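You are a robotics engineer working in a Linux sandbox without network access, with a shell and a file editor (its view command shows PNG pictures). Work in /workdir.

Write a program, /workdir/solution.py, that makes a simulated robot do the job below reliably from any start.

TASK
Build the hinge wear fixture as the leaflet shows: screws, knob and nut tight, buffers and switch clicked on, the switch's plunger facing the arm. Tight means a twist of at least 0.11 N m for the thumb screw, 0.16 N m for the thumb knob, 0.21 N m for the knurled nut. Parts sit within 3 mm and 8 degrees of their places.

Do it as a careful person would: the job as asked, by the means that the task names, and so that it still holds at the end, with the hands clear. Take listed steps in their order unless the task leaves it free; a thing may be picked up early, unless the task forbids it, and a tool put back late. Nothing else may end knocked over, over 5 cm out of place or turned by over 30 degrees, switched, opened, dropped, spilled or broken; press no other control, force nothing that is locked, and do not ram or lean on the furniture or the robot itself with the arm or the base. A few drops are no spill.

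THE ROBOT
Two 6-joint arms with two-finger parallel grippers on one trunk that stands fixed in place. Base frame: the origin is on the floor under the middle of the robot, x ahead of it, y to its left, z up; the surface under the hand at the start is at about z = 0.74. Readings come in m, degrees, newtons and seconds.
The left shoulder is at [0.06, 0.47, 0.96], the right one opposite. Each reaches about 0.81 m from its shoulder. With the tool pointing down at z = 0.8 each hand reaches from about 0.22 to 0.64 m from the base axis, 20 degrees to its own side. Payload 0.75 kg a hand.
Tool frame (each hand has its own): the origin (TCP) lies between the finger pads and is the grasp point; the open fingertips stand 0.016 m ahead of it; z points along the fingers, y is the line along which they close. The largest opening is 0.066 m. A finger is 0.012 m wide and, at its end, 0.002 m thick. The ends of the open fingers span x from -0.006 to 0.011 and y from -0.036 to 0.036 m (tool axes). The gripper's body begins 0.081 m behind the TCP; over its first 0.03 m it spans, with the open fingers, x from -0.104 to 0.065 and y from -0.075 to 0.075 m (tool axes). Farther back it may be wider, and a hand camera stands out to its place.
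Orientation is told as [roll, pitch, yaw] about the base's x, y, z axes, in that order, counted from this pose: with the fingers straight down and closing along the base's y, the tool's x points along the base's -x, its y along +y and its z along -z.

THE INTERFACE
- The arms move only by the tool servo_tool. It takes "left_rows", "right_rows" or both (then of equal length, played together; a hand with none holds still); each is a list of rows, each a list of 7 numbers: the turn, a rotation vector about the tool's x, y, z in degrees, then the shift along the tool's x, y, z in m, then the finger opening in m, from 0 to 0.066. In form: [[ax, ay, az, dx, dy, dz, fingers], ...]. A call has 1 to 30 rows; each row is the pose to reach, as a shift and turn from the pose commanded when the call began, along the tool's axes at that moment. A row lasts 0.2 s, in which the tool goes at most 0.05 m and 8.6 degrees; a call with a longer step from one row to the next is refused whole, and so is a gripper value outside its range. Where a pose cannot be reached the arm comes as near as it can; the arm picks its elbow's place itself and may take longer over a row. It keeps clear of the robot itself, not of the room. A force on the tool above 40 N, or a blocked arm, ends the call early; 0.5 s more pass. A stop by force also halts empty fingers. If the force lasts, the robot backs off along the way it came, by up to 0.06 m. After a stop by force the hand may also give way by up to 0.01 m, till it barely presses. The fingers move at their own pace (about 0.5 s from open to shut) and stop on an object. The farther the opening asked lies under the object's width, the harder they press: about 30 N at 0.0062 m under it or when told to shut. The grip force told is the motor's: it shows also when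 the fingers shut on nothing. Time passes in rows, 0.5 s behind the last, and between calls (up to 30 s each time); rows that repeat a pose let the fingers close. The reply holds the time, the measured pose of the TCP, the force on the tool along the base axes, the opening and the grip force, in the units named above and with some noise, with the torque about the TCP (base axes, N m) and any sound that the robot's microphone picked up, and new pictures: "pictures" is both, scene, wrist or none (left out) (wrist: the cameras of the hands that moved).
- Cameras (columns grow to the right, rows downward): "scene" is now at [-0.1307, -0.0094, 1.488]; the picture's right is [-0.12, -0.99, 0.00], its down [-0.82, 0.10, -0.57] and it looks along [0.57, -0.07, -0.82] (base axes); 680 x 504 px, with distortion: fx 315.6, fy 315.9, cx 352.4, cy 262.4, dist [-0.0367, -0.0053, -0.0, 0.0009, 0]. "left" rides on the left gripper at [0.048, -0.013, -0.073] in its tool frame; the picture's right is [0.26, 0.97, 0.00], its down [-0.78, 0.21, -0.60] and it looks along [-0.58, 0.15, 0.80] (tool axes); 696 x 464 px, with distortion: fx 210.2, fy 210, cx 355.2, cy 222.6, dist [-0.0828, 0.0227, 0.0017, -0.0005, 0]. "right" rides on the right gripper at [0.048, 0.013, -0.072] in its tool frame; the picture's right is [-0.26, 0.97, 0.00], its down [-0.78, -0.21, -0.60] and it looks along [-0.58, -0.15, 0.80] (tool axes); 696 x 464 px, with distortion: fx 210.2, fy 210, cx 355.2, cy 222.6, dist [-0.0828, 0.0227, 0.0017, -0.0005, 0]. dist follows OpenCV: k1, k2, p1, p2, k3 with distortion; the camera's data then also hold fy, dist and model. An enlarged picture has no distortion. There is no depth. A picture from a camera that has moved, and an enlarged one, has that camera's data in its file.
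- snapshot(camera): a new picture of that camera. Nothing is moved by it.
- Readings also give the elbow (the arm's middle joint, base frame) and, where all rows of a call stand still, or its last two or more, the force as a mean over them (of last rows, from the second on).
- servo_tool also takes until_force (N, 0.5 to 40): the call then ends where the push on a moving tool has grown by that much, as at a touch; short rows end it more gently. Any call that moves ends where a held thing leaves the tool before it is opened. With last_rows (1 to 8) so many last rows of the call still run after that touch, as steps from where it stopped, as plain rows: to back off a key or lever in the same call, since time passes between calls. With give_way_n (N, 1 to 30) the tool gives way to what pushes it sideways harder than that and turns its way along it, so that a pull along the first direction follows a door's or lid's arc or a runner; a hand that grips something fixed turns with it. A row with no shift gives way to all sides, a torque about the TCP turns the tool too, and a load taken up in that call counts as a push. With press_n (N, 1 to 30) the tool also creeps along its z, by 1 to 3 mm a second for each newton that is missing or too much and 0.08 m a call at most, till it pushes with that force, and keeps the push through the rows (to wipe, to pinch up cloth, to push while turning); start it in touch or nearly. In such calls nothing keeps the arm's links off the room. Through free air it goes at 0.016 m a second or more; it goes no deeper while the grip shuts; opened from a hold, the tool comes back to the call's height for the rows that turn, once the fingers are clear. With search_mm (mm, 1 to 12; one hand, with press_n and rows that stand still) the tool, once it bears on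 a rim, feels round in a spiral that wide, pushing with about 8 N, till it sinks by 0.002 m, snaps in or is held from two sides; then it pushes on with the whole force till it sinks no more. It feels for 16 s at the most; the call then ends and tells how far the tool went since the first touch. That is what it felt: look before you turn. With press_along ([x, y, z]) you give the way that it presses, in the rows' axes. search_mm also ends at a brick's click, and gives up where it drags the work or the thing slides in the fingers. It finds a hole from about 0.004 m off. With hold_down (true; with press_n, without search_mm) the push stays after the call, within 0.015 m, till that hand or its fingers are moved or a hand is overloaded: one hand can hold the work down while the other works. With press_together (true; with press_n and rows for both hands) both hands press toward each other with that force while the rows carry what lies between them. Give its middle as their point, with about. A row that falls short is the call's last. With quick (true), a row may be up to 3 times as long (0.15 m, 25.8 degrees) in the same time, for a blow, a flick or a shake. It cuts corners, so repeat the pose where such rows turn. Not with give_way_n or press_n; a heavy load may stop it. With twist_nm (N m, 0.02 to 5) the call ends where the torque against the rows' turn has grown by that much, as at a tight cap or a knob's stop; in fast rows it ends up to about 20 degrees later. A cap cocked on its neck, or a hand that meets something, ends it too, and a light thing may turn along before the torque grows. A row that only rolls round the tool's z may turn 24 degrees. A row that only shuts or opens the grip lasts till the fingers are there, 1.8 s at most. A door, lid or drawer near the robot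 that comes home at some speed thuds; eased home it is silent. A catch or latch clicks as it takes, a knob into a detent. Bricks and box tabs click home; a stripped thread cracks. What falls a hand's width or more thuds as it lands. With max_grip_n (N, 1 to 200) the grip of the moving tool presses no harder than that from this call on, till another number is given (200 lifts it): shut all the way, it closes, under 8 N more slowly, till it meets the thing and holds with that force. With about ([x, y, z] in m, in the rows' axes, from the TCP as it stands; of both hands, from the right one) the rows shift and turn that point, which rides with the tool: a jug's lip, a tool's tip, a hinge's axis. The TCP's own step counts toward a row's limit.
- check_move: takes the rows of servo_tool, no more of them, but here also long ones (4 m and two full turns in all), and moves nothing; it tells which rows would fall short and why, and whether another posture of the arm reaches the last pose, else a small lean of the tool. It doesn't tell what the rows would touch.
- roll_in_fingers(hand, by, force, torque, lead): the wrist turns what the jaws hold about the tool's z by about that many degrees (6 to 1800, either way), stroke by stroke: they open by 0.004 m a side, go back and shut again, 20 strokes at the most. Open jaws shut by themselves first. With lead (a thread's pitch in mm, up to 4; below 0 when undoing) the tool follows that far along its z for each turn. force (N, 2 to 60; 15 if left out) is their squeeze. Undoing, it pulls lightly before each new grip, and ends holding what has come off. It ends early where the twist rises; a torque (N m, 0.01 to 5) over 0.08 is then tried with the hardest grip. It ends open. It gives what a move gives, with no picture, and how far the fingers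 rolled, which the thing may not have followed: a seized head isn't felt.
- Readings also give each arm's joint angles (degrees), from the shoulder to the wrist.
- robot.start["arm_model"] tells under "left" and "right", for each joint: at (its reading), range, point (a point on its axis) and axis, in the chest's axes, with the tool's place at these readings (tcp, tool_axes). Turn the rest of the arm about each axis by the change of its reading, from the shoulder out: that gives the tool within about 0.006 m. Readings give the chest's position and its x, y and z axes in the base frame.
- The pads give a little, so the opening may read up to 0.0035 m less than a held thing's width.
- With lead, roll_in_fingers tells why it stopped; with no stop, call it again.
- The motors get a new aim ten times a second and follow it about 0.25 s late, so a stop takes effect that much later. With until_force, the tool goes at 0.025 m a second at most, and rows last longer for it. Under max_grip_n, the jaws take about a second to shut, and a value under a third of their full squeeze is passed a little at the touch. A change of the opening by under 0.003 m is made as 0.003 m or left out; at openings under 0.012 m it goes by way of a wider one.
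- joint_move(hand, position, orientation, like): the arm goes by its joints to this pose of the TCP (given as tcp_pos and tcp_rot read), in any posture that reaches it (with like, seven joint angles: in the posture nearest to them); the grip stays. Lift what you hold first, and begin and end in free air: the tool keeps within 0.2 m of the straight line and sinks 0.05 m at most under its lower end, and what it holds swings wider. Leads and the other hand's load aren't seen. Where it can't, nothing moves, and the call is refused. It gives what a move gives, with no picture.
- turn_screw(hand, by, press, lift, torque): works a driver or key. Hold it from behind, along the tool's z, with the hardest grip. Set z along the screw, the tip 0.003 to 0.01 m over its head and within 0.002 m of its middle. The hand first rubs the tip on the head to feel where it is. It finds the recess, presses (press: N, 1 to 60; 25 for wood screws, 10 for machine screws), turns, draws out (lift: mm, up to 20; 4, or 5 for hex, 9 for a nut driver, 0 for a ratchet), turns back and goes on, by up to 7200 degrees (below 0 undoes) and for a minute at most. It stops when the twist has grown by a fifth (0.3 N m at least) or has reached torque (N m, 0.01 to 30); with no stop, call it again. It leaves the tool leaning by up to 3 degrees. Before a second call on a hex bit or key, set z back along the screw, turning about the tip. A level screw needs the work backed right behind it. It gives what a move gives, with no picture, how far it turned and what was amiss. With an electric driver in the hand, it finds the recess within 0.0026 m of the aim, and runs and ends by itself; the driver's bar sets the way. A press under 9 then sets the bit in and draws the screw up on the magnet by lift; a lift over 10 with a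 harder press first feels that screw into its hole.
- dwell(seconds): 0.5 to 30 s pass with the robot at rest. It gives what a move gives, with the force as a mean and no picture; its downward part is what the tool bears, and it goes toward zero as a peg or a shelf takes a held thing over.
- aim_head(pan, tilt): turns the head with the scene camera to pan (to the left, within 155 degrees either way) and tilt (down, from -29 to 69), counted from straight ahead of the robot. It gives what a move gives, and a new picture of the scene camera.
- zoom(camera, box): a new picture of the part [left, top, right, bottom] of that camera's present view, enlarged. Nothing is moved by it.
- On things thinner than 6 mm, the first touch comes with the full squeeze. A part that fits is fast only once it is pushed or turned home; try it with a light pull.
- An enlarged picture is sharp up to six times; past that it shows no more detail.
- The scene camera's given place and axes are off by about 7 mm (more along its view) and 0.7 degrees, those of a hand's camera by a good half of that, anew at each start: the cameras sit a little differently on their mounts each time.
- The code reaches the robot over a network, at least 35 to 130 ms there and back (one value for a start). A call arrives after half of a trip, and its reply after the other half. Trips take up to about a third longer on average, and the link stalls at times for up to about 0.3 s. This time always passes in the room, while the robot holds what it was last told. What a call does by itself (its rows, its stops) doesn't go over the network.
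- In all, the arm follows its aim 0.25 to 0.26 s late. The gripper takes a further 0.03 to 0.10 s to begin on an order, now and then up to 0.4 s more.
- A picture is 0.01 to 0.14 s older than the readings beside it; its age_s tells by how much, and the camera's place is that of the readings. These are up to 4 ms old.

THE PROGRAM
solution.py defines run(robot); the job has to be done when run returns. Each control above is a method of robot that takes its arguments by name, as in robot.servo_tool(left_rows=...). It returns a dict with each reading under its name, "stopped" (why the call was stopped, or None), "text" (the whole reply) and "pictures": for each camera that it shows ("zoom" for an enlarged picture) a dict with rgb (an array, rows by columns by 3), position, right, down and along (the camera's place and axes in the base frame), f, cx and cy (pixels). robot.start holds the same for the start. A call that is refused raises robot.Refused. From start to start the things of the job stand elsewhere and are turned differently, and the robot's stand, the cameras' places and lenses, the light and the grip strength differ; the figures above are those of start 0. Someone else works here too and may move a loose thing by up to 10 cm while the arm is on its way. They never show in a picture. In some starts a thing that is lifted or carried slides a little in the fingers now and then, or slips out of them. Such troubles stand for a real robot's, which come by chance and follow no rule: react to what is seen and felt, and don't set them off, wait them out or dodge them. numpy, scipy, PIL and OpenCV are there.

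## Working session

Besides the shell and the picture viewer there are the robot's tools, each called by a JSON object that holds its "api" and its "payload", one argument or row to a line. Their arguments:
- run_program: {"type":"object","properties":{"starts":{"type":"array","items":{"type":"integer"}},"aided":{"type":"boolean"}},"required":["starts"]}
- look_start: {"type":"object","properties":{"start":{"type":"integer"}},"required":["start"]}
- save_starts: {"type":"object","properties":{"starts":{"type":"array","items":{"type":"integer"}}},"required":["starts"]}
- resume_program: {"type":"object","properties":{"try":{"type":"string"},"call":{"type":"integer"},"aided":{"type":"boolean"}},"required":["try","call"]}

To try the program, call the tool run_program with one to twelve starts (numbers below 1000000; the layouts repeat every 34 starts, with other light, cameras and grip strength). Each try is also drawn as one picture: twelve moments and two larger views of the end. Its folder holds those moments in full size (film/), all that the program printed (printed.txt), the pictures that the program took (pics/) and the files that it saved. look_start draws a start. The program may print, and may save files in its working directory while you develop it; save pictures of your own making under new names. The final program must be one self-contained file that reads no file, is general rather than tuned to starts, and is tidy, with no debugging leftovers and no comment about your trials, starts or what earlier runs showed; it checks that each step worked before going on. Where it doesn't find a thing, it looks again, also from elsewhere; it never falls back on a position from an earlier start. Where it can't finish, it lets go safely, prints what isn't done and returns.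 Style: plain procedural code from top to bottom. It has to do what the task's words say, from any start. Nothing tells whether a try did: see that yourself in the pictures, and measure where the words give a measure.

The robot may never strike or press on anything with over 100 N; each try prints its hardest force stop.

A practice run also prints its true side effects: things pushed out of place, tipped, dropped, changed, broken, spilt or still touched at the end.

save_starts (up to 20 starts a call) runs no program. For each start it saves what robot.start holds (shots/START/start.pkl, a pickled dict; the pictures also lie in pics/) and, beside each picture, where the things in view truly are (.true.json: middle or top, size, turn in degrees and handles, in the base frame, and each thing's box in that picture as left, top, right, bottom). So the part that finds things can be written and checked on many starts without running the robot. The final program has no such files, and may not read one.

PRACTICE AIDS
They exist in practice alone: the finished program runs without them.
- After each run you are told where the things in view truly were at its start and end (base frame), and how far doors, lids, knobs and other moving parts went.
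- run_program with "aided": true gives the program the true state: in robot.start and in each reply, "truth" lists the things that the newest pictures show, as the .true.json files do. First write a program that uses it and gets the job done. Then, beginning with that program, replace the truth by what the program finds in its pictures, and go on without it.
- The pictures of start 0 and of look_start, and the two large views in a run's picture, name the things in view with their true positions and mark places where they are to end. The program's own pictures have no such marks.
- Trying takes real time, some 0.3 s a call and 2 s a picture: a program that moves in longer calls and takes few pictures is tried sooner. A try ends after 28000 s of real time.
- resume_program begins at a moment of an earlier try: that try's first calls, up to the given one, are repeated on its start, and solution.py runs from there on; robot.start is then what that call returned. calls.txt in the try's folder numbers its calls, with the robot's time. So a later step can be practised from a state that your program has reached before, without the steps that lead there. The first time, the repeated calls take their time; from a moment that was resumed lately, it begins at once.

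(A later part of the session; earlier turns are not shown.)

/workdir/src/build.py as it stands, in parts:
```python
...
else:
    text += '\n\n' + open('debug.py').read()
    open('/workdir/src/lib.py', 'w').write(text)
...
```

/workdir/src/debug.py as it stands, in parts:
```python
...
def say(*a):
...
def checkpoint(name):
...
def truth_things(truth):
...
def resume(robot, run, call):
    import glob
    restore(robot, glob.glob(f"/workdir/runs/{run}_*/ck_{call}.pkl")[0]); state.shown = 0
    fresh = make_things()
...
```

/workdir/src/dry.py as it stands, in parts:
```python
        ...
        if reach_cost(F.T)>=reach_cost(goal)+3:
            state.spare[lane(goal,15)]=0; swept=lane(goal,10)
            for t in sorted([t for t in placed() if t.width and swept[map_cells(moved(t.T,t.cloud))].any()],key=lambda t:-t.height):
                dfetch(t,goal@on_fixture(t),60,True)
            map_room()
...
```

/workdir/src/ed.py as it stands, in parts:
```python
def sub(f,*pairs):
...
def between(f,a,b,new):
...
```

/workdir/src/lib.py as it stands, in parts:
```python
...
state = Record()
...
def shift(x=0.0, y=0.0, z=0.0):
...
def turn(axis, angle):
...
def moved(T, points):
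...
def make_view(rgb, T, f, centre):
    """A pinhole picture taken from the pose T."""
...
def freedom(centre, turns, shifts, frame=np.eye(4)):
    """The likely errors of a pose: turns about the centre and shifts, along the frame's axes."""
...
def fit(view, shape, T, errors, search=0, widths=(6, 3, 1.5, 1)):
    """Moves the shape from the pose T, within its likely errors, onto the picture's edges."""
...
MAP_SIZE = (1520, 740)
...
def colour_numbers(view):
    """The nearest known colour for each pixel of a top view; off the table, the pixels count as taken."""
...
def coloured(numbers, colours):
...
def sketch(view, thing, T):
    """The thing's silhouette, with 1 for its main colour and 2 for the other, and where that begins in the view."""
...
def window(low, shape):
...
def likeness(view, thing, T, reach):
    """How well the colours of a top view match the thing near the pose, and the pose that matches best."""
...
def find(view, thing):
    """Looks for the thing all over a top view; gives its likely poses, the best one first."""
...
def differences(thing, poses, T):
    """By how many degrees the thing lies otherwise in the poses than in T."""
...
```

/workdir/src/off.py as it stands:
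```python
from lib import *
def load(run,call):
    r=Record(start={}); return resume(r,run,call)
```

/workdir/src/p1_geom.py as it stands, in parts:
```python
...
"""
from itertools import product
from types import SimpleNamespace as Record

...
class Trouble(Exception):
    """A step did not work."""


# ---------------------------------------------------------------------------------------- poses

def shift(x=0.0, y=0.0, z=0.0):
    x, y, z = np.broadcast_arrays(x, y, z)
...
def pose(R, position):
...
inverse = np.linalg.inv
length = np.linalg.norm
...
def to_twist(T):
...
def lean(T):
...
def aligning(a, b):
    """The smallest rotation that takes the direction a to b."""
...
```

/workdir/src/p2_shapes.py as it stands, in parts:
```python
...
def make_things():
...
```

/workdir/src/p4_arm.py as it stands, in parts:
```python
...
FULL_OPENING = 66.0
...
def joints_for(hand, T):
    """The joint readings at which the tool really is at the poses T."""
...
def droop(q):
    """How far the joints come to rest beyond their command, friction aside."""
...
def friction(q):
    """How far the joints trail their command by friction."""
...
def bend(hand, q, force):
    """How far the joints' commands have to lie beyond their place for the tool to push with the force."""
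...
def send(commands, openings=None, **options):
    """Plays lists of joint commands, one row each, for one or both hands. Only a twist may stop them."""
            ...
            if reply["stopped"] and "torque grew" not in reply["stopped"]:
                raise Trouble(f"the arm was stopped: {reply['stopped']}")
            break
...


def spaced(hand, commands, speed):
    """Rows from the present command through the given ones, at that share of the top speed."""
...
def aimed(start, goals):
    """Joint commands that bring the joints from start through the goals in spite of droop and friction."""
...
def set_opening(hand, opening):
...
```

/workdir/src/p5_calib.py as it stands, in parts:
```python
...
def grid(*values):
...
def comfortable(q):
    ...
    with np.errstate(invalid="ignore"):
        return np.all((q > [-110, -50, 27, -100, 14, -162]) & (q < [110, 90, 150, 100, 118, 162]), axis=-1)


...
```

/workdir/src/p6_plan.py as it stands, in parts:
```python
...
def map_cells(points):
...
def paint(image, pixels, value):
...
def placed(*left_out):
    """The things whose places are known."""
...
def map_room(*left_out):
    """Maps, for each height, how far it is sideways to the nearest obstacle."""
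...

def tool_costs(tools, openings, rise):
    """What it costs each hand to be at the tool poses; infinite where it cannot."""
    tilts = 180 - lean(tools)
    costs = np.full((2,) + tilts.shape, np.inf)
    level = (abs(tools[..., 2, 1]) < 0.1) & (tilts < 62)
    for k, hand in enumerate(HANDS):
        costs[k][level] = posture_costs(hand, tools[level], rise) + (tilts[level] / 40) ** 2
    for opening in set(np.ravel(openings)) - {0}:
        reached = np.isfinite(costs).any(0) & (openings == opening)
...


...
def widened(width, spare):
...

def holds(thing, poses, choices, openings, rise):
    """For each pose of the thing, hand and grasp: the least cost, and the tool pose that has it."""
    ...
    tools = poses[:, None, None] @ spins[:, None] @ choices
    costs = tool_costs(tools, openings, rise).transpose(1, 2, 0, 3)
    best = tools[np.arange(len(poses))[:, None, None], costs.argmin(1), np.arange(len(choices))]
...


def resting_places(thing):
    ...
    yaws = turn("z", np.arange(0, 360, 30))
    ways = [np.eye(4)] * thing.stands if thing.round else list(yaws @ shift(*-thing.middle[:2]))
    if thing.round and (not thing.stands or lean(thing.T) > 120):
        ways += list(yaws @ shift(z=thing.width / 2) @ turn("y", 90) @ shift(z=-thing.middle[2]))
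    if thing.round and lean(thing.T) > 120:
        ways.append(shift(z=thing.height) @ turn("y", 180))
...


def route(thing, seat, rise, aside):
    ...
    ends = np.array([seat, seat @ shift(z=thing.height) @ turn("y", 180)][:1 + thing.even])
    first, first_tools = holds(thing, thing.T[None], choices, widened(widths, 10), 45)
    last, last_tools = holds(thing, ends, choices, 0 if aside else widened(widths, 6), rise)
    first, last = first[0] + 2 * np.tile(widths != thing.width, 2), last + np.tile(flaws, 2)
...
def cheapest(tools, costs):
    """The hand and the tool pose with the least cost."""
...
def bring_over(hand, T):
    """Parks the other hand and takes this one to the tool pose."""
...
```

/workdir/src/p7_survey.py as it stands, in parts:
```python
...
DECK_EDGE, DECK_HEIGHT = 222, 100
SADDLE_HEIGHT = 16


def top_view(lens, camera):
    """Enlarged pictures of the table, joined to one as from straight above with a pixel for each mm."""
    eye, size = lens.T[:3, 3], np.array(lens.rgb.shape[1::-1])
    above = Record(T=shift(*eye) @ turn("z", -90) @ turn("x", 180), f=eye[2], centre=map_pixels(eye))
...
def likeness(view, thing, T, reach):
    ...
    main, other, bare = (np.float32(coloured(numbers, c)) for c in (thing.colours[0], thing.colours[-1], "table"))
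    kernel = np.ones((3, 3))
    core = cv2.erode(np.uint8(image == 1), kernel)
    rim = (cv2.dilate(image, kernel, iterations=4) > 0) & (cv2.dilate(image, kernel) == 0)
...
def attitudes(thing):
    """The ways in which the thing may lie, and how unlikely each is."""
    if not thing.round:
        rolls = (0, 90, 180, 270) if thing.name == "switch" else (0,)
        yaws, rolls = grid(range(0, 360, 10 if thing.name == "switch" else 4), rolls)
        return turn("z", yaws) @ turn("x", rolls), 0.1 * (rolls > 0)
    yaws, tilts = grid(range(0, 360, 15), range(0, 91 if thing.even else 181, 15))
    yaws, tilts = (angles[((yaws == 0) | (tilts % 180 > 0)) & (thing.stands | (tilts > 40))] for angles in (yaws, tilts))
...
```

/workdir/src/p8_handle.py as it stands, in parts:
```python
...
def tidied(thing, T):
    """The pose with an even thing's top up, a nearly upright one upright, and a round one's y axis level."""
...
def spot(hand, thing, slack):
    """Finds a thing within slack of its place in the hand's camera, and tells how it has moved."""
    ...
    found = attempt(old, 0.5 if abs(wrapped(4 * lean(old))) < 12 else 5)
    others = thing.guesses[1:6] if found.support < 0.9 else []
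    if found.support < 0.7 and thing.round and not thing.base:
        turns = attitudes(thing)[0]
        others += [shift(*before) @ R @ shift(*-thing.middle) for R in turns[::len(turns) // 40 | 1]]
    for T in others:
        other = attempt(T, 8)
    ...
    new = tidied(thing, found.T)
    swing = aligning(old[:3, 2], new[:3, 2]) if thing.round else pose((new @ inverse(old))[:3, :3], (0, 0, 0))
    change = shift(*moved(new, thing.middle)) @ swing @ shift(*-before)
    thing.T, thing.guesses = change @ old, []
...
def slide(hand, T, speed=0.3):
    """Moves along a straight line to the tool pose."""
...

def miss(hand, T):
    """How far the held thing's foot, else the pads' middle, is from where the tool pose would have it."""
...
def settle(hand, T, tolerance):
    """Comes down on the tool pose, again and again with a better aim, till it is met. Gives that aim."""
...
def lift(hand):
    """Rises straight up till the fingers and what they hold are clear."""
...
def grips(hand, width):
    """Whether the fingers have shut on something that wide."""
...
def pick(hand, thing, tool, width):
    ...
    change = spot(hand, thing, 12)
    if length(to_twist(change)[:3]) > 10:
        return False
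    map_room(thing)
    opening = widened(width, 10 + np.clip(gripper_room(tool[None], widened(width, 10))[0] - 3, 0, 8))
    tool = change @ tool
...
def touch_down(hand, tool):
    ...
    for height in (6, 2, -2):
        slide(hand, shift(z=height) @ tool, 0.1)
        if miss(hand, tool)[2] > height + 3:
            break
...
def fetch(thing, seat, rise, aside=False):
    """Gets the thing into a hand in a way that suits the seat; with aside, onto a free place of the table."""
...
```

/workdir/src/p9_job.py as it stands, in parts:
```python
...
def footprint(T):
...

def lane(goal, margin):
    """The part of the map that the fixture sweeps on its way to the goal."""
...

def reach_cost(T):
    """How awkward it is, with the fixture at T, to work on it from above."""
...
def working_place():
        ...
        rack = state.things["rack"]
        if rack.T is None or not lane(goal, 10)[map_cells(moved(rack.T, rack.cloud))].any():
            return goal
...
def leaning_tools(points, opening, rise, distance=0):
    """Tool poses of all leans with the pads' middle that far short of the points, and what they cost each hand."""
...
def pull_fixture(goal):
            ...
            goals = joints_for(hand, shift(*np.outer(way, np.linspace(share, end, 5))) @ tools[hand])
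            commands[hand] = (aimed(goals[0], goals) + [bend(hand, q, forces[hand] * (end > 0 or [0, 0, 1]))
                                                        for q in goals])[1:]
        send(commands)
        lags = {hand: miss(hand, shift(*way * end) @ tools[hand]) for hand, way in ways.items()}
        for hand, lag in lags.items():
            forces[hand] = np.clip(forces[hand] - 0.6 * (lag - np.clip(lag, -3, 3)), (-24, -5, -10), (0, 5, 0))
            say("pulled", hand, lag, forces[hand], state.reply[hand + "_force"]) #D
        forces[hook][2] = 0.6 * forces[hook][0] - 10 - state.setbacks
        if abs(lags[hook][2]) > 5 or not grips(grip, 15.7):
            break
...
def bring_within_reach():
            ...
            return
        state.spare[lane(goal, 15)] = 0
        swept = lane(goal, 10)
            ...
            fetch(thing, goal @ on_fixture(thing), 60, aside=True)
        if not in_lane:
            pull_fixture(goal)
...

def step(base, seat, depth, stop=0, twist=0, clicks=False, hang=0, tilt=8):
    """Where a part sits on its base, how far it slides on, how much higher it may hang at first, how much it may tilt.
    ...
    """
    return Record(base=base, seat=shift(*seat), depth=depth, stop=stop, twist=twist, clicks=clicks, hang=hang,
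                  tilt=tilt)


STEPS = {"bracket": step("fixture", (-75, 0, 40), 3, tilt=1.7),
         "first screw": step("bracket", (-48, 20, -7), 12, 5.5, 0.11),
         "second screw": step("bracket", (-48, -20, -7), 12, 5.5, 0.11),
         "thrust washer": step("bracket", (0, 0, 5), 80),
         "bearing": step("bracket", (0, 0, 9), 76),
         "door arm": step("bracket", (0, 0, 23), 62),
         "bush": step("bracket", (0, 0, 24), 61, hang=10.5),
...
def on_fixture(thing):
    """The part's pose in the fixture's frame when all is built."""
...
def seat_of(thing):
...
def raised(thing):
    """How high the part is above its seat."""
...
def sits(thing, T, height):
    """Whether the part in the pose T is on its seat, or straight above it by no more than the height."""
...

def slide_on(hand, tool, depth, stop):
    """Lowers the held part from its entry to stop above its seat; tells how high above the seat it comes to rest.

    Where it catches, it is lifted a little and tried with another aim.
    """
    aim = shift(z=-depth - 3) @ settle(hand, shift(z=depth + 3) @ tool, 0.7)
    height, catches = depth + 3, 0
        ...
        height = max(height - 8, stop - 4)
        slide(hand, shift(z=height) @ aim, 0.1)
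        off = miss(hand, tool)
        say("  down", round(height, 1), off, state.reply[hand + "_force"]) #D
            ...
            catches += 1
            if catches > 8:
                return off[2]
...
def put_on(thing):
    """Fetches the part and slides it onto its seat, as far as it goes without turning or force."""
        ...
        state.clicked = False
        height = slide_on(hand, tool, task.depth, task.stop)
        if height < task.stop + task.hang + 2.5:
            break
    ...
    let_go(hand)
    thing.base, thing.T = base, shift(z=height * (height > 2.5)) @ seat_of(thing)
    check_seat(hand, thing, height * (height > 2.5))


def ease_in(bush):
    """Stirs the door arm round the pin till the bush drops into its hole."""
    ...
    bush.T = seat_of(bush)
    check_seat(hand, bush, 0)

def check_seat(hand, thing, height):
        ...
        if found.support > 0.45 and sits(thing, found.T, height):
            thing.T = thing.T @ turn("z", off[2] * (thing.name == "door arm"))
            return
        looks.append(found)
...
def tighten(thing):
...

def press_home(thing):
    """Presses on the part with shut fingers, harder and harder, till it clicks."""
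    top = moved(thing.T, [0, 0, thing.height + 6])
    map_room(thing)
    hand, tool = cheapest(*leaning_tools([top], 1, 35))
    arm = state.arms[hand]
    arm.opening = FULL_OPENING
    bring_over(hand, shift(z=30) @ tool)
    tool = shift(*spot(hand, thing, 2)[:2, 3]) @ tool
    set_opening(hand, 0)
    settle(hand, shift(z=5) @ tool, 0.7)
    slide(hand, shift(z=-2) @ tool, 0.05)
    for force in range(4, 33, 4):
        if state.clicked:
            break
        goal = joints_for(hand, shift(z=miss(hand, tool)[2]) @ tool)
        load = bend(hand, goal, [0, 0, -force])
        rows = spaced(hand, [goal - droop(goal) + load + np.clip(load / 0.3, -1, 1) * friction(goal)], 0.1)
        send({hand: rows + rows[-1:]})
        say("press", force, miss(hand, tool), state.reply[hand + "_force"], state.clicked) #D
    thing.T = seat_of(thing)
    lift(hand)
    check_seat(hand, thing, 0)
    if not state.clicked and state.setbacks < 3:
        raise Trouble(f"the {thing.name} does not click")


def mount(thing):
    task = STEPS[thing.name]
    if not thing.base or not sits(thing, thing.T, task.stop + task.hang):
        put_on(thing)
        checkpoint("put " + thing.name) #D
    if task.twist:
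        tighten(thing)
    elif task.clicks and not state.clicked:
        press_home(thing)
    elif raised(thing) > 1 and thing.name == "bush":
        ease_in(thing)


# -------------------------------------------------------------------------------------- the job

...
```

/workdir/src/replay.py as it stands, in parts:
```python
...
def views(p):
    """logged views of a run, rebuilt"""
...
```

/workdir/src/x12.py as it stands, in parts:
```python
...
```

```bash
cd /workdir; python - <<'EOF'
import pickle,cv2,numpy as np,json,glob
V=pickle.load(open('/workdir/runs/034_start5/views.pkl','rb'))
t=cv2.imdecode(V[23],1)[380:480,1060:1180]; t=cv2.resize(t,None,fx=4,fy=4,interpolation=cv2.INTER_CUBIC)
e=cv2.imread('/workdir/runs/034_start18/film/11_2194s.png'); print(e.shape)
e=cv2.resize(e[190:330,240:430],None,fx=3.5,fy=3.5,interpolation=cv2.INTER_CUBIC)[:400]
cv2.imwrite('/tmp/m.png',np.hstack([t,e]))
for f in sorted(glob.glob('/workdir/shots/*/pics/*scene.true.json')):
    d=json.load(open(f)); d=d if isinstance(d,list) else d.get('things',d)
    print(f.split('/')[3],[(x['name'],x['tilt']) for x in d if x.get('tilt',0) and not(x['name']=='thumb screw' and 80<x['tilt']<100)],end='; ')
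EOF
```

```text
(400, 640, 3)
0 []; 1 []; 10 []; 11 []; 12 []; 13 [('thumb knob', 30)]; 14 []; 15 []; 16 []; 17 [('spacer sleeve', 90), ('thumb knob', 31)]; 18 []; 19 []; 2 [('flanged bush', 180)]; 3 []; 4 []; 5 []; 6 []; 7 [('thumb screw', 180)]; 8 []; 9 []; 
```

View /tmp/m.png

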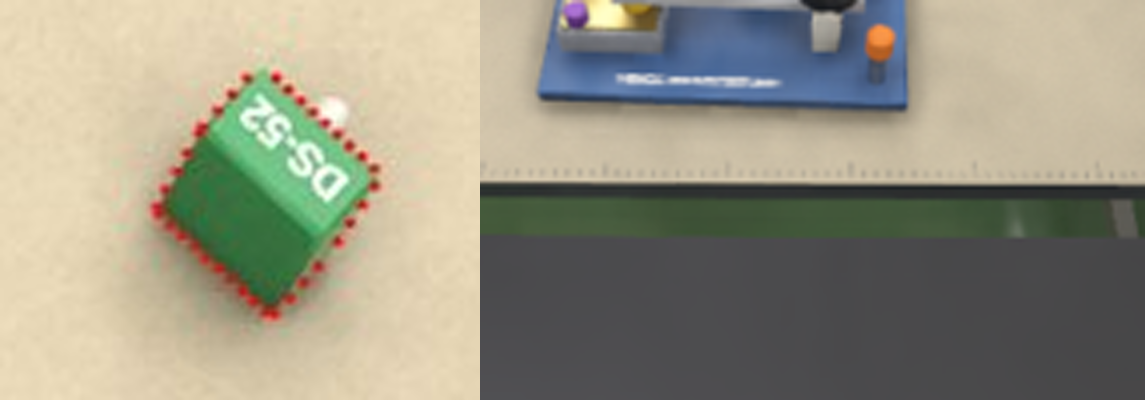

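```bash
cd /workdir/src; cat sv1.py; cat lay.py; ls ../runs/034_start5/pics | head -30 | tr '\n' ' '; ls ../runs/034_start5/pics | wc -l; cat ../runs/034_start5/pics/*zoom*.json | head -c 700; ls ../dev | tr '\n' ' '
```

```text
from sv0 import *
def sketchim(v):
    im=v.rgb.copy()
    for t in placed():
        try:
            e=edge_profiles(v,t.shape,t.T,2)
        except Exception: e=None
        vv=make_view(v.rgb[:8,:8],v.T,v.f,v.centre); M=inverse(v.T)@t.T
        for u in project(v,moved(t.T,outline(t.shape,inverse(M)[:3,3],3/v.f)[0])): cv2.circle(im,tuple(int(a) for a in u*16),10,(255,0,0) if t.name!='sleeve' else (0,255,255),-1,cv2.LINE_AA,4)
    im[cv2.morphologyEx(np.uint8(state.surroundings>0),cv2.MORPH_GRADIENT,np.ones((3,3)))>0]=(255,0,255)
    im[(state.spare>0)&(state.spare<3)]=(0,255,255)
    return im
if __name__=='__main__':
  for n in [int(a) for a in sys.argv[1:]] or N:
    state.things=make_things(); state.fixture=state.things['fixture']; state.report=[]
    v=make_view(*pickle.load(open(f'/workdir/dev/top{n}.pkl','rb'))); t0=time.time(); read_table(v,True); tt=truth_things(truth(n)); R=dict(state.report)
    Image.fromarray(sketchim(v)).save(f'/tmp/sv{n}.png')
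    off=np.median([centre(state.things[k])-moved(T,state.things[k].middle) for k,T in tt.items() if state.things[k].T is not None],0)
    print(n,'time',round(time.time()-t0),'offset',off,'missing',[t.name for t in state.things.values() if t.T is None])
    for k,t in state.things.items():
        if t.T is None: continue
        Ts=[T for kk,T in tt.items() if kk.split()[-1]==k.split()[-1]=='screw' or kk==k]
        if not Ts:
            if R[k][0,0]<1.2 or lean(t.T)>1: print('    ',k,centre(t),lean(t.T).round(),R[k][:2].round(2).tolist())
            continue
        T=min(Ts,key=lambda T:length(moved(T,t.middle)-centre(t))); d=centre(t)-moved(T,t.middle)-off
        tl=lean(T); tl=min(tl,180-tl) if t.even else tl
        if length(d[:2])>12 or abs(d[2])>3 or abs(lean(t.T)-tl)>5 or R[k][0,0]<1.2 or (not t.round and differences(t,t.T,T)>4): print('    ',k,d,'lean',lean(t.T).round(),tl.round(),R[k][:2].round(2).tolist(),[round(float(lean(g))) for g in t.guesses])
from off import *
def layout(n):
    load('031',114)
    for a in state.arms.values(): a.errors*=0
    Ts,state.spare,state.surroundings=pickle.load(open(f'/workdir/dev/lay{n}.pkl','rb'))
    for k,t in state.things.items(): t.T,t.base=Ts[k],None
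    return state.things
000_left.json 000_left.png 000_right.json 000_right.png 000_scene.json 000_scene.png 006_scene.json 006_scene.png 007_zoom.json 007_zoom.png 008_zoom.json 008_zoom.png 009_zoom.json 009_zoom.png 010_zoom.json 010_zoom.png 011_zoom.json 011_zoom.png 012_zoom.json 012_zoom.png 013_zoom.json 013_zoom.png 014_zoom.json 014_zoom.png 017_zoom.json 017_zoom.png 019_zoom.json 019_zoom.png 022_zoom.json 022_zoom.png 232
{"position": [-0.1301, -0.0001, 1.489], "right": [-0.0009, -1.0, 0.0], "down": [-0.8182, 0.0008, -0.575], "along": [0.575, -0.0005, -0.8182], "f": 1196.7, "cx": 1244.9, "cy": 469.6, "age_s": 0.092}{"position": [-0.1301, -0.0001, 1.489], "right": [-0.0009, -1.0, 0.0], "down": [-0.8182, 0.0007, -0.575], "along": [0.575, -0.0005, -0.8182], "f": 1203.5, "cx": 1248.5, "cy": 125.3, "age_s": 0.102}{"position": [-0.1301, -0.0001, 1.489], "right": [-0.0009, -1.0, 0.0], "down": [-0.8182, 0.0007, -0.575], "along": [0.575, -0.0005, -0.8182], "f": 1298.2, "cx": 659.9, "cy": 478.9, "age_s": 0.079}{"position": [-0.1301, -0.0001, 1.489], "right": [-0.0009, -1.0, 0.0], "down": [-0.8182, 0.0007, -0.575], "aloba.py cal0.pkl e1.py e2.py g1.py g2.py g3.py g4.py g5.py g6.py g7.py kin.py lay0.pkl lay1.pkl lay12.pkl lay13.pkl lay17.pkl lay18.pkl lay2.pkl lay3.pkl lay4.pkl lay5.pkl lay7.pkl lay8.pkl s1.py s2.py top0.pkl top1.pkl top12.pkl top13.pkl top17.pkl top18.pkl top2.pkl top3.pkl top4.pkl top5.pkl top7.pkl top8.pkl util.py vis0.py x0.py xk.py 
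```

```bash
cd /workdir/src; cat sv0.py | head -20; cat > /tmp/sw.py <<'EOF'
from sv0 import *
for n in N:
    state.things=make_things(); state.fixture=state.things['fixture']
    v=make_view(*pickle.load(open(f'/workdir/dev/top{n}.pkl','rb'))); v.numbers=colour_numbers(v); v.ground=np.zeros(MAP_SIZE[::-1],np.float32)
    t=state.things['switch']; T0_=truth_things(truth(n))['switch']
    g=find(v,t); best=min(g,key=lambda T:differences(t,T,T0_)); out=[]
    m=np.array([0,0,13.5])
    for R in (np.eye(4),turn('z',180),turn('y',180),turn('x',180)):
        T=best@shift(*m)@R@shift(*-m)
        image,low=sketch(v,t,T); nums=v.numbers[window(low,image.shape)]
        e=fit(v,t.shape,T,freedom(centre:=moved(T,m),0.1,1),0,(1,0.7,0.5))
        out.append(f"{(image==2).sum()}:{coloured(nums,'grey')[image==2].sum()}/{coloured(nums,'table/shade')[image==2].sum()} L{likeness(v,t,T,1)[0]:.2f} s{e.support:.2f}")
    print(n,round(float(differences(t,g[0],T0_))),round(float(differences(t,best,T0_))),' | '.join(out))
EOF
PYTHONPATH=$PYTHONPATH:/workdir/src python /tmp/sw.py
```

```text
from lib import *
from replay import *
N=[0,1,2,3,4,5,7,8,12,13,17,18]
def pano(n):
    tiles=[loadpic(f) for f in sorted(glob.glob(f'../runs/008_start{n}/pics/*zoom.png'))]
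    eye=told_pose(tiles[0])[:3,3]
    T=shift(*eye)@turn('z',-90)@turn('x',180)
    return make_view(np.array(Image.open(f'/tmp/pano{n}.png')),T,eye[2],map_pixels(eye))
def truth(n): return pickle.load(open(f'../runs/008_start{n}/log.pkl','rb'))[2][2]['truth']
def relative(view):
    c=np.log(view.soft+8)@np.array([[1/3,1,-.5],[1/3,-1,-.5],[1/3,0,1]],np.float32)
    small=c[::4,::4]; ground=np.median(small[40:130,40:340],(0,1))
    for tol in (2.5,1.5,1):
        w=(length((small-ground)/[.14,.025,.04],axis=2)<tol).astype(np.float32)[...,None]
        num=sum(cv2.GaussianBlur(np.dstack([small*w,w]),(0,0),s)*k for s,k in ((8,1),(40,.05)))
        ground=num[...,:3]/(num[...,3:]+1e-9)
    return c-cv2.resize(ground,MAP_SIZE)
if __name__=='__main__':
    state.things=make_things(); out={}; ims=[]
    for n in N:
0 1 1 208:109/19 L0.81 s0.95 | 205:0/51 L0.72 s0.80 | 32:17/15 L0.83 s0.92 | 105:0/105 L0.79 s0.76
1 1 1 213:118/60 L0.82 s0.91 | 211:49/72 L0.70 s0.82 | 73:0/71 L0.74 s0.78 | 0:0/0 L0.77 s0.97
2 0 0 195:102/17 L0.82 s0.98 | 188:0/25 L0.73 s0.80 | 6:3/3 L0.84 s0.98 | 84:0/84 L0.80 s0.80
3 0 0 213:109/57 L0.80 s0.89 | 209:15/118 L0.69 s0.82 | 120:4/116 L0.74 s0.79 | 74:7/67 L0.76 s0.79
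4 1 1 180:133/19 L0.82 s1.00 | 182:21/92 L0.69 s0.76 | 100:23/76 L0.76 s0.80 | 41:2/39 L0.76 s0.82
5 0 0 207:123/13 L0.85 s0.80 | 201:0/0 L0.73 s0.67 | 0:0/0 L0.85 s0.89 | 65:0/65 L0.82 s0.70
7 1 0 196:114/30 L0.80 s0.82 | 189:6/144 L0.73 s0.67 | 114:32/80 L0.80 s0.64 | 134:0/134 L0.77 s0.66
8 0 0 198:99/11 L0.84 s0.95 | 197:0/11 L0.74 s0.84 | 3:3/0 L0.87 s1.00 | 78:0/78 L0.83 s0.78
12 0 0 225:126/62 L0.80 s0.89 | 230:37/109 L0.70 s0.83 | 112:0/112 L0.73 s0.81 | 38:3/35 L0.76 s0.91
13 0 0 202:107/14 L0.83 s0.86 | 196:0/9 L0.73 s0.78 | 0:0/0 L0.85 s0.92 | 74:0/74 L0.82 s0.78
17 1 1 186:121/46 L0.81 s0.85 | 199:42/74 L0.68 s0.81 | 72:0/72 L0.72 s0.71 | 0:0/0 L0.75 s0.88
18 1 1 190:88/17 L0.83 s0.95 | 196:0/49 L0.76 s0.80 | 32:20/12 L0.88 s0.91 | 92:0/92 L0.83 s0.80
```

```bash
cd /workdir/src; grep -h "check door arm \[" ../runs/03[0-4]_start*/say.txt | sed 's/.*check door arm//' | tr -s ' ' | tr '\n' ' '; cat > fix2.py <<'EOF'
from ed import *
sub('p1_geom.py','''from itertools import product
''','''from contextlib import suppress
from itertools import product
''','''    """A step did not work."""
''','''    """A step did not work."""


class Blocked(Trouble):
    """An arm has met something."""
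''')
sub('p4_arm.py','''                raise Trouble(f"the arm was stopped: {reply['stopped']}")''',
'''                raise (Trouble if "left the tool" in reply["stopped"] else Blocked)(reply["stopped"])''')
sub('p5_calib.py','(q < [110, 90, 150, 100, 118, 162])','(q < [110, 67.5, 150, 100, 118, 162])')
sub('p6_plan.py',
'''def tool_costs(tools, openings, rise):
    """What it costs each hand to be at the tool poses; infinite where it cannot."""
    tilts = 180 - lean(tools)
''','''def tool_costs(tools, openings, rise, steepest=0.1):
    """What it costs each hand to be at the tool poses; infinite where it cannot, or the fingers close too steeply."""
    tilts, slopes = 180 - lean(tools), abs(tools[..., 2, 1])
''',
'''    level = (abs(tools[..., 2, 1]) < 0.1) & (tilts < 62)
''','''    level = (slopes < steepest) & (tilts < 62)
''',
'''(tilts[level] / 40) ** 2
''','''(tilts[level] / 40) ** 2 + 25 * slopes[level] ** 2
''',
'def holds(thing, poses, choices, openings, rise):','def holds(thing, poses, choices, openings, rise, steepest=0.1):',
'    costs = tool_costs(tools, openings, rise).transpose','    costs = tool_costs(tools, openings, rise, steepest).transpose',
'choices, widened(widths, 10), 45)\n    last,','choices, widened(widths, 10), 45, 0.6)\n    last,',
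'''    ways = [np.eye(4)] * thing.stands if thing.round else list(yaws @ shift(*-thing.middle[:2]))
''','''    ways = [np.eye(4)] * thing.stands if thing.round else list(yaws @ shift(*-thing.middle[:2]))
    if thing.name == "switch" and lean(thing.T) > 120:
        ways += list(yaws @ shift(z=11) @ turn("x", -90) @ shift(z=-thing.middle[2]))
''')
sub('p7_survey.py',
'''        rolls = (0, 90, 180, 270) if thing.name == "switch" else (0,)
        yaws, rolls = grid(range(0, 360, 10 if thing.name == "switch" else 4), rolls)
        return turn("z", yaws) @ turn("x", rolls), 0.1 * (rolls > 0)
''','''        ways = [(yaw, 0, 0) for yaw in range(0, 360, 4)]
        ways += [(yaw, roll, pitch) for yaw in range(0, 360, 12) for roll, pitch in TUMBLES.get(thing.name, ())]
        yaws, rolls, pitches = np.transpose(ways)
        return turn("z", yaws) @ turn("x", rolls) @ turn("y", pitches), 0.15 * ((rolls != 0) | (pitches != 0))
''',
'''SADDLE_HEIGHT = 16
''','''SADDLE_HEIGHT = 16
# The rolls and pitches at which a part that is not round may lie when it is not upright.
TUMBLES = {"bracket": [(20, 0), (-20, 0), (0, 15), (0, -15), (105, 0), (-105, 0), (0, 99), (0, -124)],
           "door arm": [(20, 0), (-20, 0), (0, 9), (0, -9)],
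           "switch": [(90, 0), (-90, 0), (180, 0), (35, 0), (-35, 0), (0, 25), (0, -25)]}
''',
'''    kernel = np.ones((3, 3))
    core =''','''    other *= 5 if thing.name == "switch" else 1
    kernel = np.ones((3, 3))
    core =''')
sub('p8_handle.py',
'''    others = thing.guesses[1:6] if found.support < 0.9 else []
    if found.support < 0.7 and thing.round and not thing.base:
        turns = attitudes(thing)[0]
        others += [shift(*before) @ R @ shift(*-thing.middle) for R in turns[::len(turns) // 40 | 1]]
''','''    others = thing.guesses[1:6] if found.support < (0.9 if thing.round else 0.75) else []
    if found.support < 0.7 and thing.round and not thing.base:
        turns = attitudes(thing)[0]
        others += [shift(*before) @ R @ shift(*-thing.middle) for R in turns[::len(turns) // 40 | 1]]
    elif found.support < 0.7 and not thing.base:
        pivot = thing.solids[0].middle
        rolls, pitches = grid(range(-24, 25, 12), range(-20, 21, 10))
        others += list(old @ shift(*pivot) @ turn("x", rolls) @ turn("y", pitches) @ shift(*-pivot))
''',
'''    swing = aligning(old[:3, 2], new[:3, 2]) if thing.round else pose((new @ inverse(old))[:3, :3], (0, 0, 0))
''','''    axis = new[:3, 2] * (-1 if thing.even and new[:3, 2] @ old[:3, 2] < 0 else 1)
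    swing = aligning(old[:3, 2], axis) if thing.round else pose((new @ inverse(old))[:3, :3], (0, 0, 0))
''',
'''    if length(to_twist(change)[:3]) > 10:
        return False
''','''    if length(to_twist(change)[:3]) > 10:
        thing.T = tidied(thing, thing.T)
        return False
''',
'''def miss(hand, T):''','''def lower(hand, T):
    """Slides slowly to the tool pose, or as far as it goes."""
    with suppress(Blocked):
        slide(hand, T, 0.1)


def miss(hand, T):''',
'''        slide(hand, shift(z=height) @ tool, 0.1)
        if miss(hand, tool)[2] > height + 3:''','''        lower(hand, shift(z=height) @ tool)
        if miss(hand, tool)[2] > height + 3:''')
between('p9_job.py','def lane(','def reach_cost','''def lane(goal):
    """For each pixel of the map, how far it is from what the fixture sweeps on its way to the goal."""
    area = paint(np.ones(MAP_SIZE[::-1], np.uint8), np.vstack([footprint(state.fixture.T), footprint(goal)]), 0)
    return cv2.distanceTransform(area, cv2.DIST_L2, 3)


def least_under(thing, distances):
    return distances[map_cells(moved(thing.T, thing.cloud))].min()


''')
between('p9_job.py','        state.spare[lane(goal, 15)] = 0','        if not in_lane','''        distances = lane(goal)
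        berths = {name: 55 if name == "switch" else 10 for name in STEPS}
        in_lane = [thing for thing in placed()
                   if not thing.base and least_under(thing, distances) < berths.get(thing.name, 0)]
        for thing in sorted(in_lane, key=lambda thing: berths[thing.name] - thing.height):
            state.spare[distances < berths[thing.name] + 8] = 0
            fetch(thing, goal @ on_fixture(thing), 60, aside=True)
''')
sub('p9_job.py',
'not lane(goal, 10)[map_cells(moved(rack.T, rack.cloud))].any()','least_under(rack, lane(goal)) > 10',
'''            commands[hand] = (aimed(goals[0], goals) + [bend(hand, q, forces[hand] * (end > 0 or [0, 0, 1]))
                                                        for q in goals])[1:]
''','''            loads = [bend(hand, q, forces[hand] * (end > 0 or [0, 0, 1])) for q in goals]
            commands[hand] = (aimed(goals[0], goals) + np.clip(loads, -5, 5))[1:]
''',
'np.clip(lag, -3, 3)), (-24, -5, -10)','np.clip(lag, -4, 4)), (-20, -5, -10)',
'''        if abs(lags[hook][2]) > 5 or not grips(grip, 15.7):''','''        if abs(lags[hook][2]) > 5 or length(lags[hook]) > 19 or not grips(grip, 15.7):''',
'hang=0, tilt=8','hang=8.5, tilt=8',
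'(-75, 0, 40), 3, tilt=1.7)','(-75, 0, 40), 3, hang=0, tilt=1.7)',
'(0, 0, 23), 62)','(0, 0, 23), 62, hang=0.5)',
'''    return Record(base=base, seat=shift(*seat), depth=depth, stop=stop, twist=twist, clicks=clicks, hang=hang,
                  tilt=tilt)''','''    return Record(base=base, seat=shift(*seat), depth=depth, stop=stop, twist=twist, clicks=clicks,
                  hang=stop or hang, tilt=tilt)''',
'''def slide_on(hand, tool, depth, stop):
    """Lowers the held part from its entry to stop above its seat; tells how high above the seat it comes to rest.
''','''def slide_on(hand, tool, task):
    """Lowers the held part from its entry to its stop; tells how high above the seat it comes to rest.
''',
'''    aim = shift(z=-depth - 3) @ settle''','''    depth, stop = task.depth, task.stop
    aim = shift(z=-depth - 3) @ settle''',
'''        slide(hand, shift(z=height) @ aim, 0.1)
        off =''','''        lower(hand, shift(z=height) @ aim)
        off =''',
'            if catches > 8:','            if catches > (3 if off[2] < task.hang + 2.5 else 8):',
'slide_on(hand, tool, task.depth, task.stop)','slide_on(hand, tool, task)',
'if height < task.stop + task.hang + 2.5:','if height < task.hang + 2.5:',
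'''    thing.base, thing.T = base, shift(z=height * (height > 2.5)) @ seat_of(thing)
    check_seat(hand, thing, height * (height > 2.5))
''','''    thing.base, thing.T = base, shift(z=height) @ seat_of(thing)
    check_seat(hand, thing, task.hang)
''',
'''    check_seat(hand, bush, 0)''','''    check_seat(hand, bush, 4)''',
'''            thing.T = thing.T @ turn("z", off[2] * (thing.name == "door arm"))
''','''            thing.T = seat @ (shift(z=off[5] * (off[5] > 2.3)) if thing.round else turn("z", off[2]))
''')
between('p9_job.py','def press_home','# -------------------------------------------------------------------------------------- the job','''def press_home(thing):
    """Presses on the part with the fingertips, harder and harder, till it clicks or is down on its seat."""
    task = STEPS[thing.name]
    opening = 0 if task.clicks else 14
    map_room(thing)
    hand, tool = cheapest(*leaning_tools([moved(thing.T, [0, 0, thing.height + 6])], opening + 1, 35))
    state.arms[hand].opening = FULL_OPENING
    bring_over(hand, shift(z=30) @ tool)
    tool = shift(*spot(hand, thing, 2)[:2, 3]) @ tool
    set_opening(hand, opening)
    settle(hand, shift(z=5) @ tool, 0.7)
    with suppress(Blocked):
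        slide(hand, shift(z=-2) @ tool, 0.05)
        touch = miss(hand, tool)[2]
        for force in range(4, 37, 4):
            if state.clicked or miss(hand, tool)[2] < touch - max(raised(thing) + 1, 5):
                break
            goal = joints_for(hand, shift(z=miss(hand, tool)[2]) @ tool)
            load = bend(hand, goal, [0, 0, -force])
            rows = spaced(hand, [goal - droop(goal) + load + np.clip(load / 0.3, -1, 1) * friction(goal)], 0.1)
            send({hand: rows + rows[-1:]})
            say("press", force, miss(hand, tool), state.reply[hand + "_force"], state.clicked) #D
    thing.T = seat_of(thing)
    lift(hand)
    check_seat(hand, thing, 0)
    if task.clicks and not state.clicked and state.setbacks < 3:
        raise Trouble(f"the {thing.name} does not click")


def mount(thing):
    task = STEPS[thing.name]
    if not thing.base or not sits(thing, thing.T, task.hang):
        put_on(thing)
        checkpoint("put " + thing.name) #D
    if thing.name == "bush" and raised(thing) > 7:
        ease_in(thing)
    if task.twist:
        tighten(thing)
    elif not state.clicked if task.clicks else thing.round and raised(thing) > 2.3:
        press_home(thing)


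''')
sub('dry.py','''            state.spare[lane(goal,15)]=0; swept=lane(goal,10)
            for t in sorted([t for t in placed() if t.width and swept[map_cells(moved(t.T,t.cloud))].any()],key=lambda t:-t.height):
''','''            distances=lane(goal); berths={name: 55 if name == "switch" else 10 for name in STEPS}
            for t in sorted([t for t in placed() if least_under(t,distances)<berths.get(t.name,0)],key=lambda t:berths[t.name]-t.height):
                state.spare[distances<berths[t.name]+8]=0
''')
sub('debug.py','''f"/workdir/runs/{run}_*/ck_{call}.pkl"''','''f"/workdir/runs/{run}{'' if '_' in run else '_*'}/ck_{call}.pkl"''')
EOF
python fix2.py; python build.py x12.py; (time python sv1.py) 2>&1 | cut -c1-200 | tail -50
```

```text
 [ 0.02 0.1 0.5 0.23 -1.3 2.02]  [-0.25 0.37 -0.18 -0.51 1.55 1.8 ]  [-0.09 0.15 0.2 -0.34 -0.5 2.26]  [-0.66 -0.09 0.08 1.15 -0.25 1.51]  [-0.06 -0.16 0.06 1.73 0.98 1.85]  [ 0.22 0.08 0.21 0.37 -0.64 1.99]  [ 0.16 0.04 0.28 -0.42 -0.16 1.94] 0 time 25 offset [-0.28 -0.3   0.  ] missing []
1 time 31 offset [-0.04  0.81  0.  ] missing []
2 time 24 offset [-0.33 -0.57  0.  ] missing []
3 time 31 offset [-0.02  0.76  0.  ] missing []
4 time 25 offset [-1.25 -0.58  0.  ] missing []
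5 time 25 offset [-0.62  0.22  0.  ] missing []
7 time 25 offset [1.23 1.03 0.  ] missing []
8 time 30 offset [-1.01 -0.7   0.  ] missing []
12 time 33 offset [-1.  -0.5  0. ] missing []
13 time 27 offset [-0.45  0.35  0.  ] missing []
17 time 24 offset [-0.39  0.16  0.  ] missing []
18 time 34 offset [-0.47 -0.33  0.  ] missing []

real	5m37.079s
user	5m34.252s
sys	0m1.716s
```

```bash
cd /workdir/src; python dry.py 2>&1 | cut -c1-700
```

```text
0 from [-90. 505.  -0.] 207.0 to [-90. 420.   0.] 0.0
    door arm right [ 662.5 -413.61 0. ] 10 10 [0.06 0.06 8.01] | second buffer right [ 360. -300. 0.] 0 0 [0. 0. 6.46] | pull right 0 -90.0 | pull left 0 -90.0 | bracket left [638. 280. 0.] 30 30 [0.56 0.56 6.31] 9
1 from [-87. 626.  77.] 405.0 to [-90. 400.  70.] 0.0
    door arm left [765. 400. 0.] 10 10 [0.2 0.2 7.8] | sleeve left [500. 260. 0.] 0 0 [0. 0. 6.38] | knob left [560. 280. 0.] 0 0 [0.01 0. 6.67] | nut left [540. 340. 0.] 10 10 [0.06 0.06 7.2 ] | bearing left [360. 260. 0.] 0 0 [0. 0. 6.56] | silver disc right [ 400. -140. 0.] 0 0 [0. 0. 6.22] | switch right [ 582.5 -224.33 0. ] 15 15 [0.22 0.14 8.32] | pull right 30 75.0 | pull left 20 -90.0 | second screw left [540. 426. 9.5] 0 0 [ 0.06 0. 11.37] | TROUBLE there is no way to take the switch to its place 11
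2 from [-95. 589.  49.] 405.0 to [-90. 420.  50.] 0.0
    door arm left [602.5 426.39 0. ] 10 10 [0.23 0.06 7.52] | first screw left [320. 254. 9.5] 10 10 [ 0.19 0.2 11.4 ] | knob left [500. 440. 0.] 10 10 [0.06 0.06 7.58] | gold disc right [ 400. -160. 0.] 0 0 [0. 0. 6.18] | pull right 20 90.0 | pull left 10 -60.0 | second screw left [400. 506. 9.5] 10 10 [ 0.1 0.07 11.08] | bush left [500. 370.7 12. ] 50 40 [ 1.75 1. 11.15] | switch right [ 322.5 -164.33 0. ] 0 0 [ 0.01 0. 16.89] | switch left [580. 195. 0.] 30 30 [0.74 0.56 8.76] 14
3 from [-90. 505. -50.] 207.1 to [-90. 410. -50.] 0.0
    door arm right [ 473.61 -362.5 0. ] 0 0 [0. 0. 7.27] | first buffer right [ 420. -400. 0.] 0 0 [0. 0. 6.89] | pull right 0 -90.0 | pull left 10 -90.0 7
4 from [ 90. 560.  63.] 396.0 to [ 90. 400.  60.] 0.0
    door arm left [597.5 406.39 0. ] 10 10 [0.1 0.06 7.24] | nut left [540. 260. 0.] 15 15 [0.14 0.14 7.39] | gold disc right [ 480. -180. 0.] 0 0 [0. 0. 8.24] | switch left [637.5 344.33 0. ] 10 10 [0.06 0.06 7.54] | pull left 0 -90.0 | pull right 30 90.0 | bracket left [598. 200. 0.] 30 30 [0.59 0.56 6.45] | second screw left final 30 60 [0.56 4.92 0. ] | thrust washer left final 10 10 [0.06 5.78 0. ] | second buffer right [520. 0. 0.] 20 20 [0.25 0.55 8.7 ] 10
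5 from [-90. 505.  -0.] 207.0 to [-90. 420.   0.] 0.0
    door arm right [ 542.5 -373.61 0. ] 0 0 [0.05 0.03 7.16] | black disc right [ 380. -220. 0.] 0 0 [0. 0. 6.6] | pull right 0 -90.0 | pull left 0 -90.0 | first screw left [580. 206. 9.5] 15 0 [ 1.87 0. 10.9 ] | second screw left [493. 247.88 9.5 ] 0 0 [ 0. 0. 11.66] 9
7 from [102. 571.  50.] 396.0 to [ 90. 410.  50.] 0.0
    door arm left [693.61 477.5 0. ] 0 0 [0. 0. 7.69] | black disc right [ 360. -160. 0.] 0 0 [0. 0. 8.15] | gold disc left [340. 260. 0.] 10 10 [0.07 0.06 7.17] | pull left 0 -90.0 | pull right 30 75.0 | second screw left [500. 260. 28.] 10 10 [ 1.42 0.06 25.46] | second screw left [560. 346. 9.5] 50 40 [ 1.59 1. 13.72] | second screw left final 30 60 [0.56 4.77 0. ] | thrust washer left final 15 15 [0.14 5.84 0. ] | second buffer right [540. 0. 0.] 30 30 [0.56 0.59 9. ] 12
8 from [ 93. 622.  51.] 405.0 to [ 90. 410.  50.] 0.0
    door arm left [573.61 642.5 0. ] 0 0 [0. 0. 8.12] | bearing left [620. 380. 0.] 0 0 [0. 0. 7.13] | switch right [ 382.5 -204.33 0. ] 0 0 [0. 0. 7.56] | pull left 10 -90.0 | pull right 30 60.0 | second screw left final 30 60 [0.56 4.77 0. ] | thrust washer left final 15 15 [0.14 5.84 0. ] | second buffer right [540. 0. 0.] 30 30 [0.56 0.59 8.55] 8
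12 from [ 80. 575.  71.] 396.0 to [ 90. 400.  60.] 0.0
    door arm left [685. 420. 0.] 0 0 [0. 0. 7.5] | pull left 0 -90.0 | pull right 30 90.0 | first screw left [386. 520. 9.5] 15 0 [ 1.82 0. 11.16] | second screw left final 30 60 [1.92 7.07 0. ] | thrust washer left final 10 10 [0.06 5.78 0. ] | second buffer right [520. 0. 0.] 20 20 [0.25 0.55 8.55] 9
13 from [-90. 605. -50.] 405.0 to [-90. 450. -30.] 0.4
    door arm right [ 420. -545. 0.] 0 0 [0. 0. 7.22] | bush left [580. 240. 0.] 0 0 [0. 0. 6.74] | switch right [ 482.5 -335.67 0. ] 0 0 [0. 0. 6.91] | pull right 0 -90.0 | pull left 30 -75.0 | first screw left [620. 346. 9.5] 15 0 [ 1.82 0. 11.02] 9
17 from [-90. 505.  50.] 108.0 to [-90. 420.  50.] 0.0
    door arm left [502.5 426.39 0. ] 10 10 [0.64 0.06 7.54] | bearing left [440. 260. 0.] 0 0 [0. 0. 6.35] | switch right [ 437.5 -195.67 0. ] 0 0 [0. 0. 8.19] | pull right 0 -90.0 | pull left 0 -90.0 | second screw left [533. 247.88 9.5 ] 30 30 [ 0.56 0.56 11.23] | switch right [ 317.5 -195.67 0. ] 0 0 [ 0. 0. 17.86] | switch left [542.5 224.33 0. ] 40 40 [1.04 1. 8.85] 11
18 from [-78. 562.  57.] 207.0 to [-90. 420.  50.] 0.0
    door arm left [582.5 306.39 0. ] 0 0 [0. 0. 7.71] | nut right [ 420. -160. 0.] 0 0 [0. 0. 6.41] | switch right [ 357.5 -195.67 0. ] 0 0 [0. 0. 8.08] | pull right 20 90.0 | pull left 0 -90.0 | second screw left [466. 520. 9.5] 0 0 [ 4. 0. 11.03] | switch right [ 317.5 -195.67 0. ] 0 0 [ 0. 0. 17.96] | switch left [557.5 195.67 0. ] 40 40 [1.04 1.01 8.82] 10
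```

```bash
cd /workdir; ls; ls src; wc -l src/p*.py; cat src/build.py
```

```text
bak
dev
lg.py
mont.py
pics
runs
sb.py
shots
solution.py
src
start0
vw.py
build.py
debug.py
dry.py
ed.py
fix2.py
j1.py
j2.py
lay.py
lib.py
off.py
p1_geom.py
p2_shapes.py
p3_fit.py
p4_arm.py
p5_calib.py
p6_plan.py
p7_survey.py
p8_handle.py
p9_job.py
replay.py
sv0.py
sv1.py
sv2.py
sv3.py
svc.py
t.py
x0.py
x1.py
x10.py
x11.py
x12.py
x2.py
x3.py
x4.py
x5.py
x6.py
x7.py
x8.py
x9.py
  131 src/p1_geom.py
   91 src/p2_shapes.py
  148 src/p3_fit.py
  242 src/p4_arm.py
  121 src/p5_calib.py
  222 src/p6_plan.py
  247 src/p7_survey.py
  284 src/p8_handle.py
  459 src/p9_job.py
 1945 total
import sys, glob, re, os
os.chdir('/workdir/src')
final = len(sys.argv) > 1 and sys.argv[1] == 'final'
files = sorted(glob.glob('p[0-9]*.py'))
text = ''.join(open(f).read() for f in files)
if final:
    text = ''.join(re.sub(r'#F ', '', l) for l in text.splitlines(True) if not l.rstrip().endswith('#D'))
    open('/workdir/solution.py', 'w').write(text.rstrip() + '\n')
else:
    text += '\n\n' + open('debug.py').read()
    open('/workdir/src/lib.py', 'w').write(text)
    if len(sys.argv) > 1:
        text = text.replace('def run(robot):', 'def whole(robot):') + open(sys.argv[1]).read() + '''

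def run(robot):
    try:
        experiment(Counted(robot))
    except Exception:
        import traceback; say(traceback.format_exc()); print(traceback.format_exc()[-600:])
    finally:
        say("end"); dump()
'''
        open('/workdir/solution.py', 'w').write(text)
```

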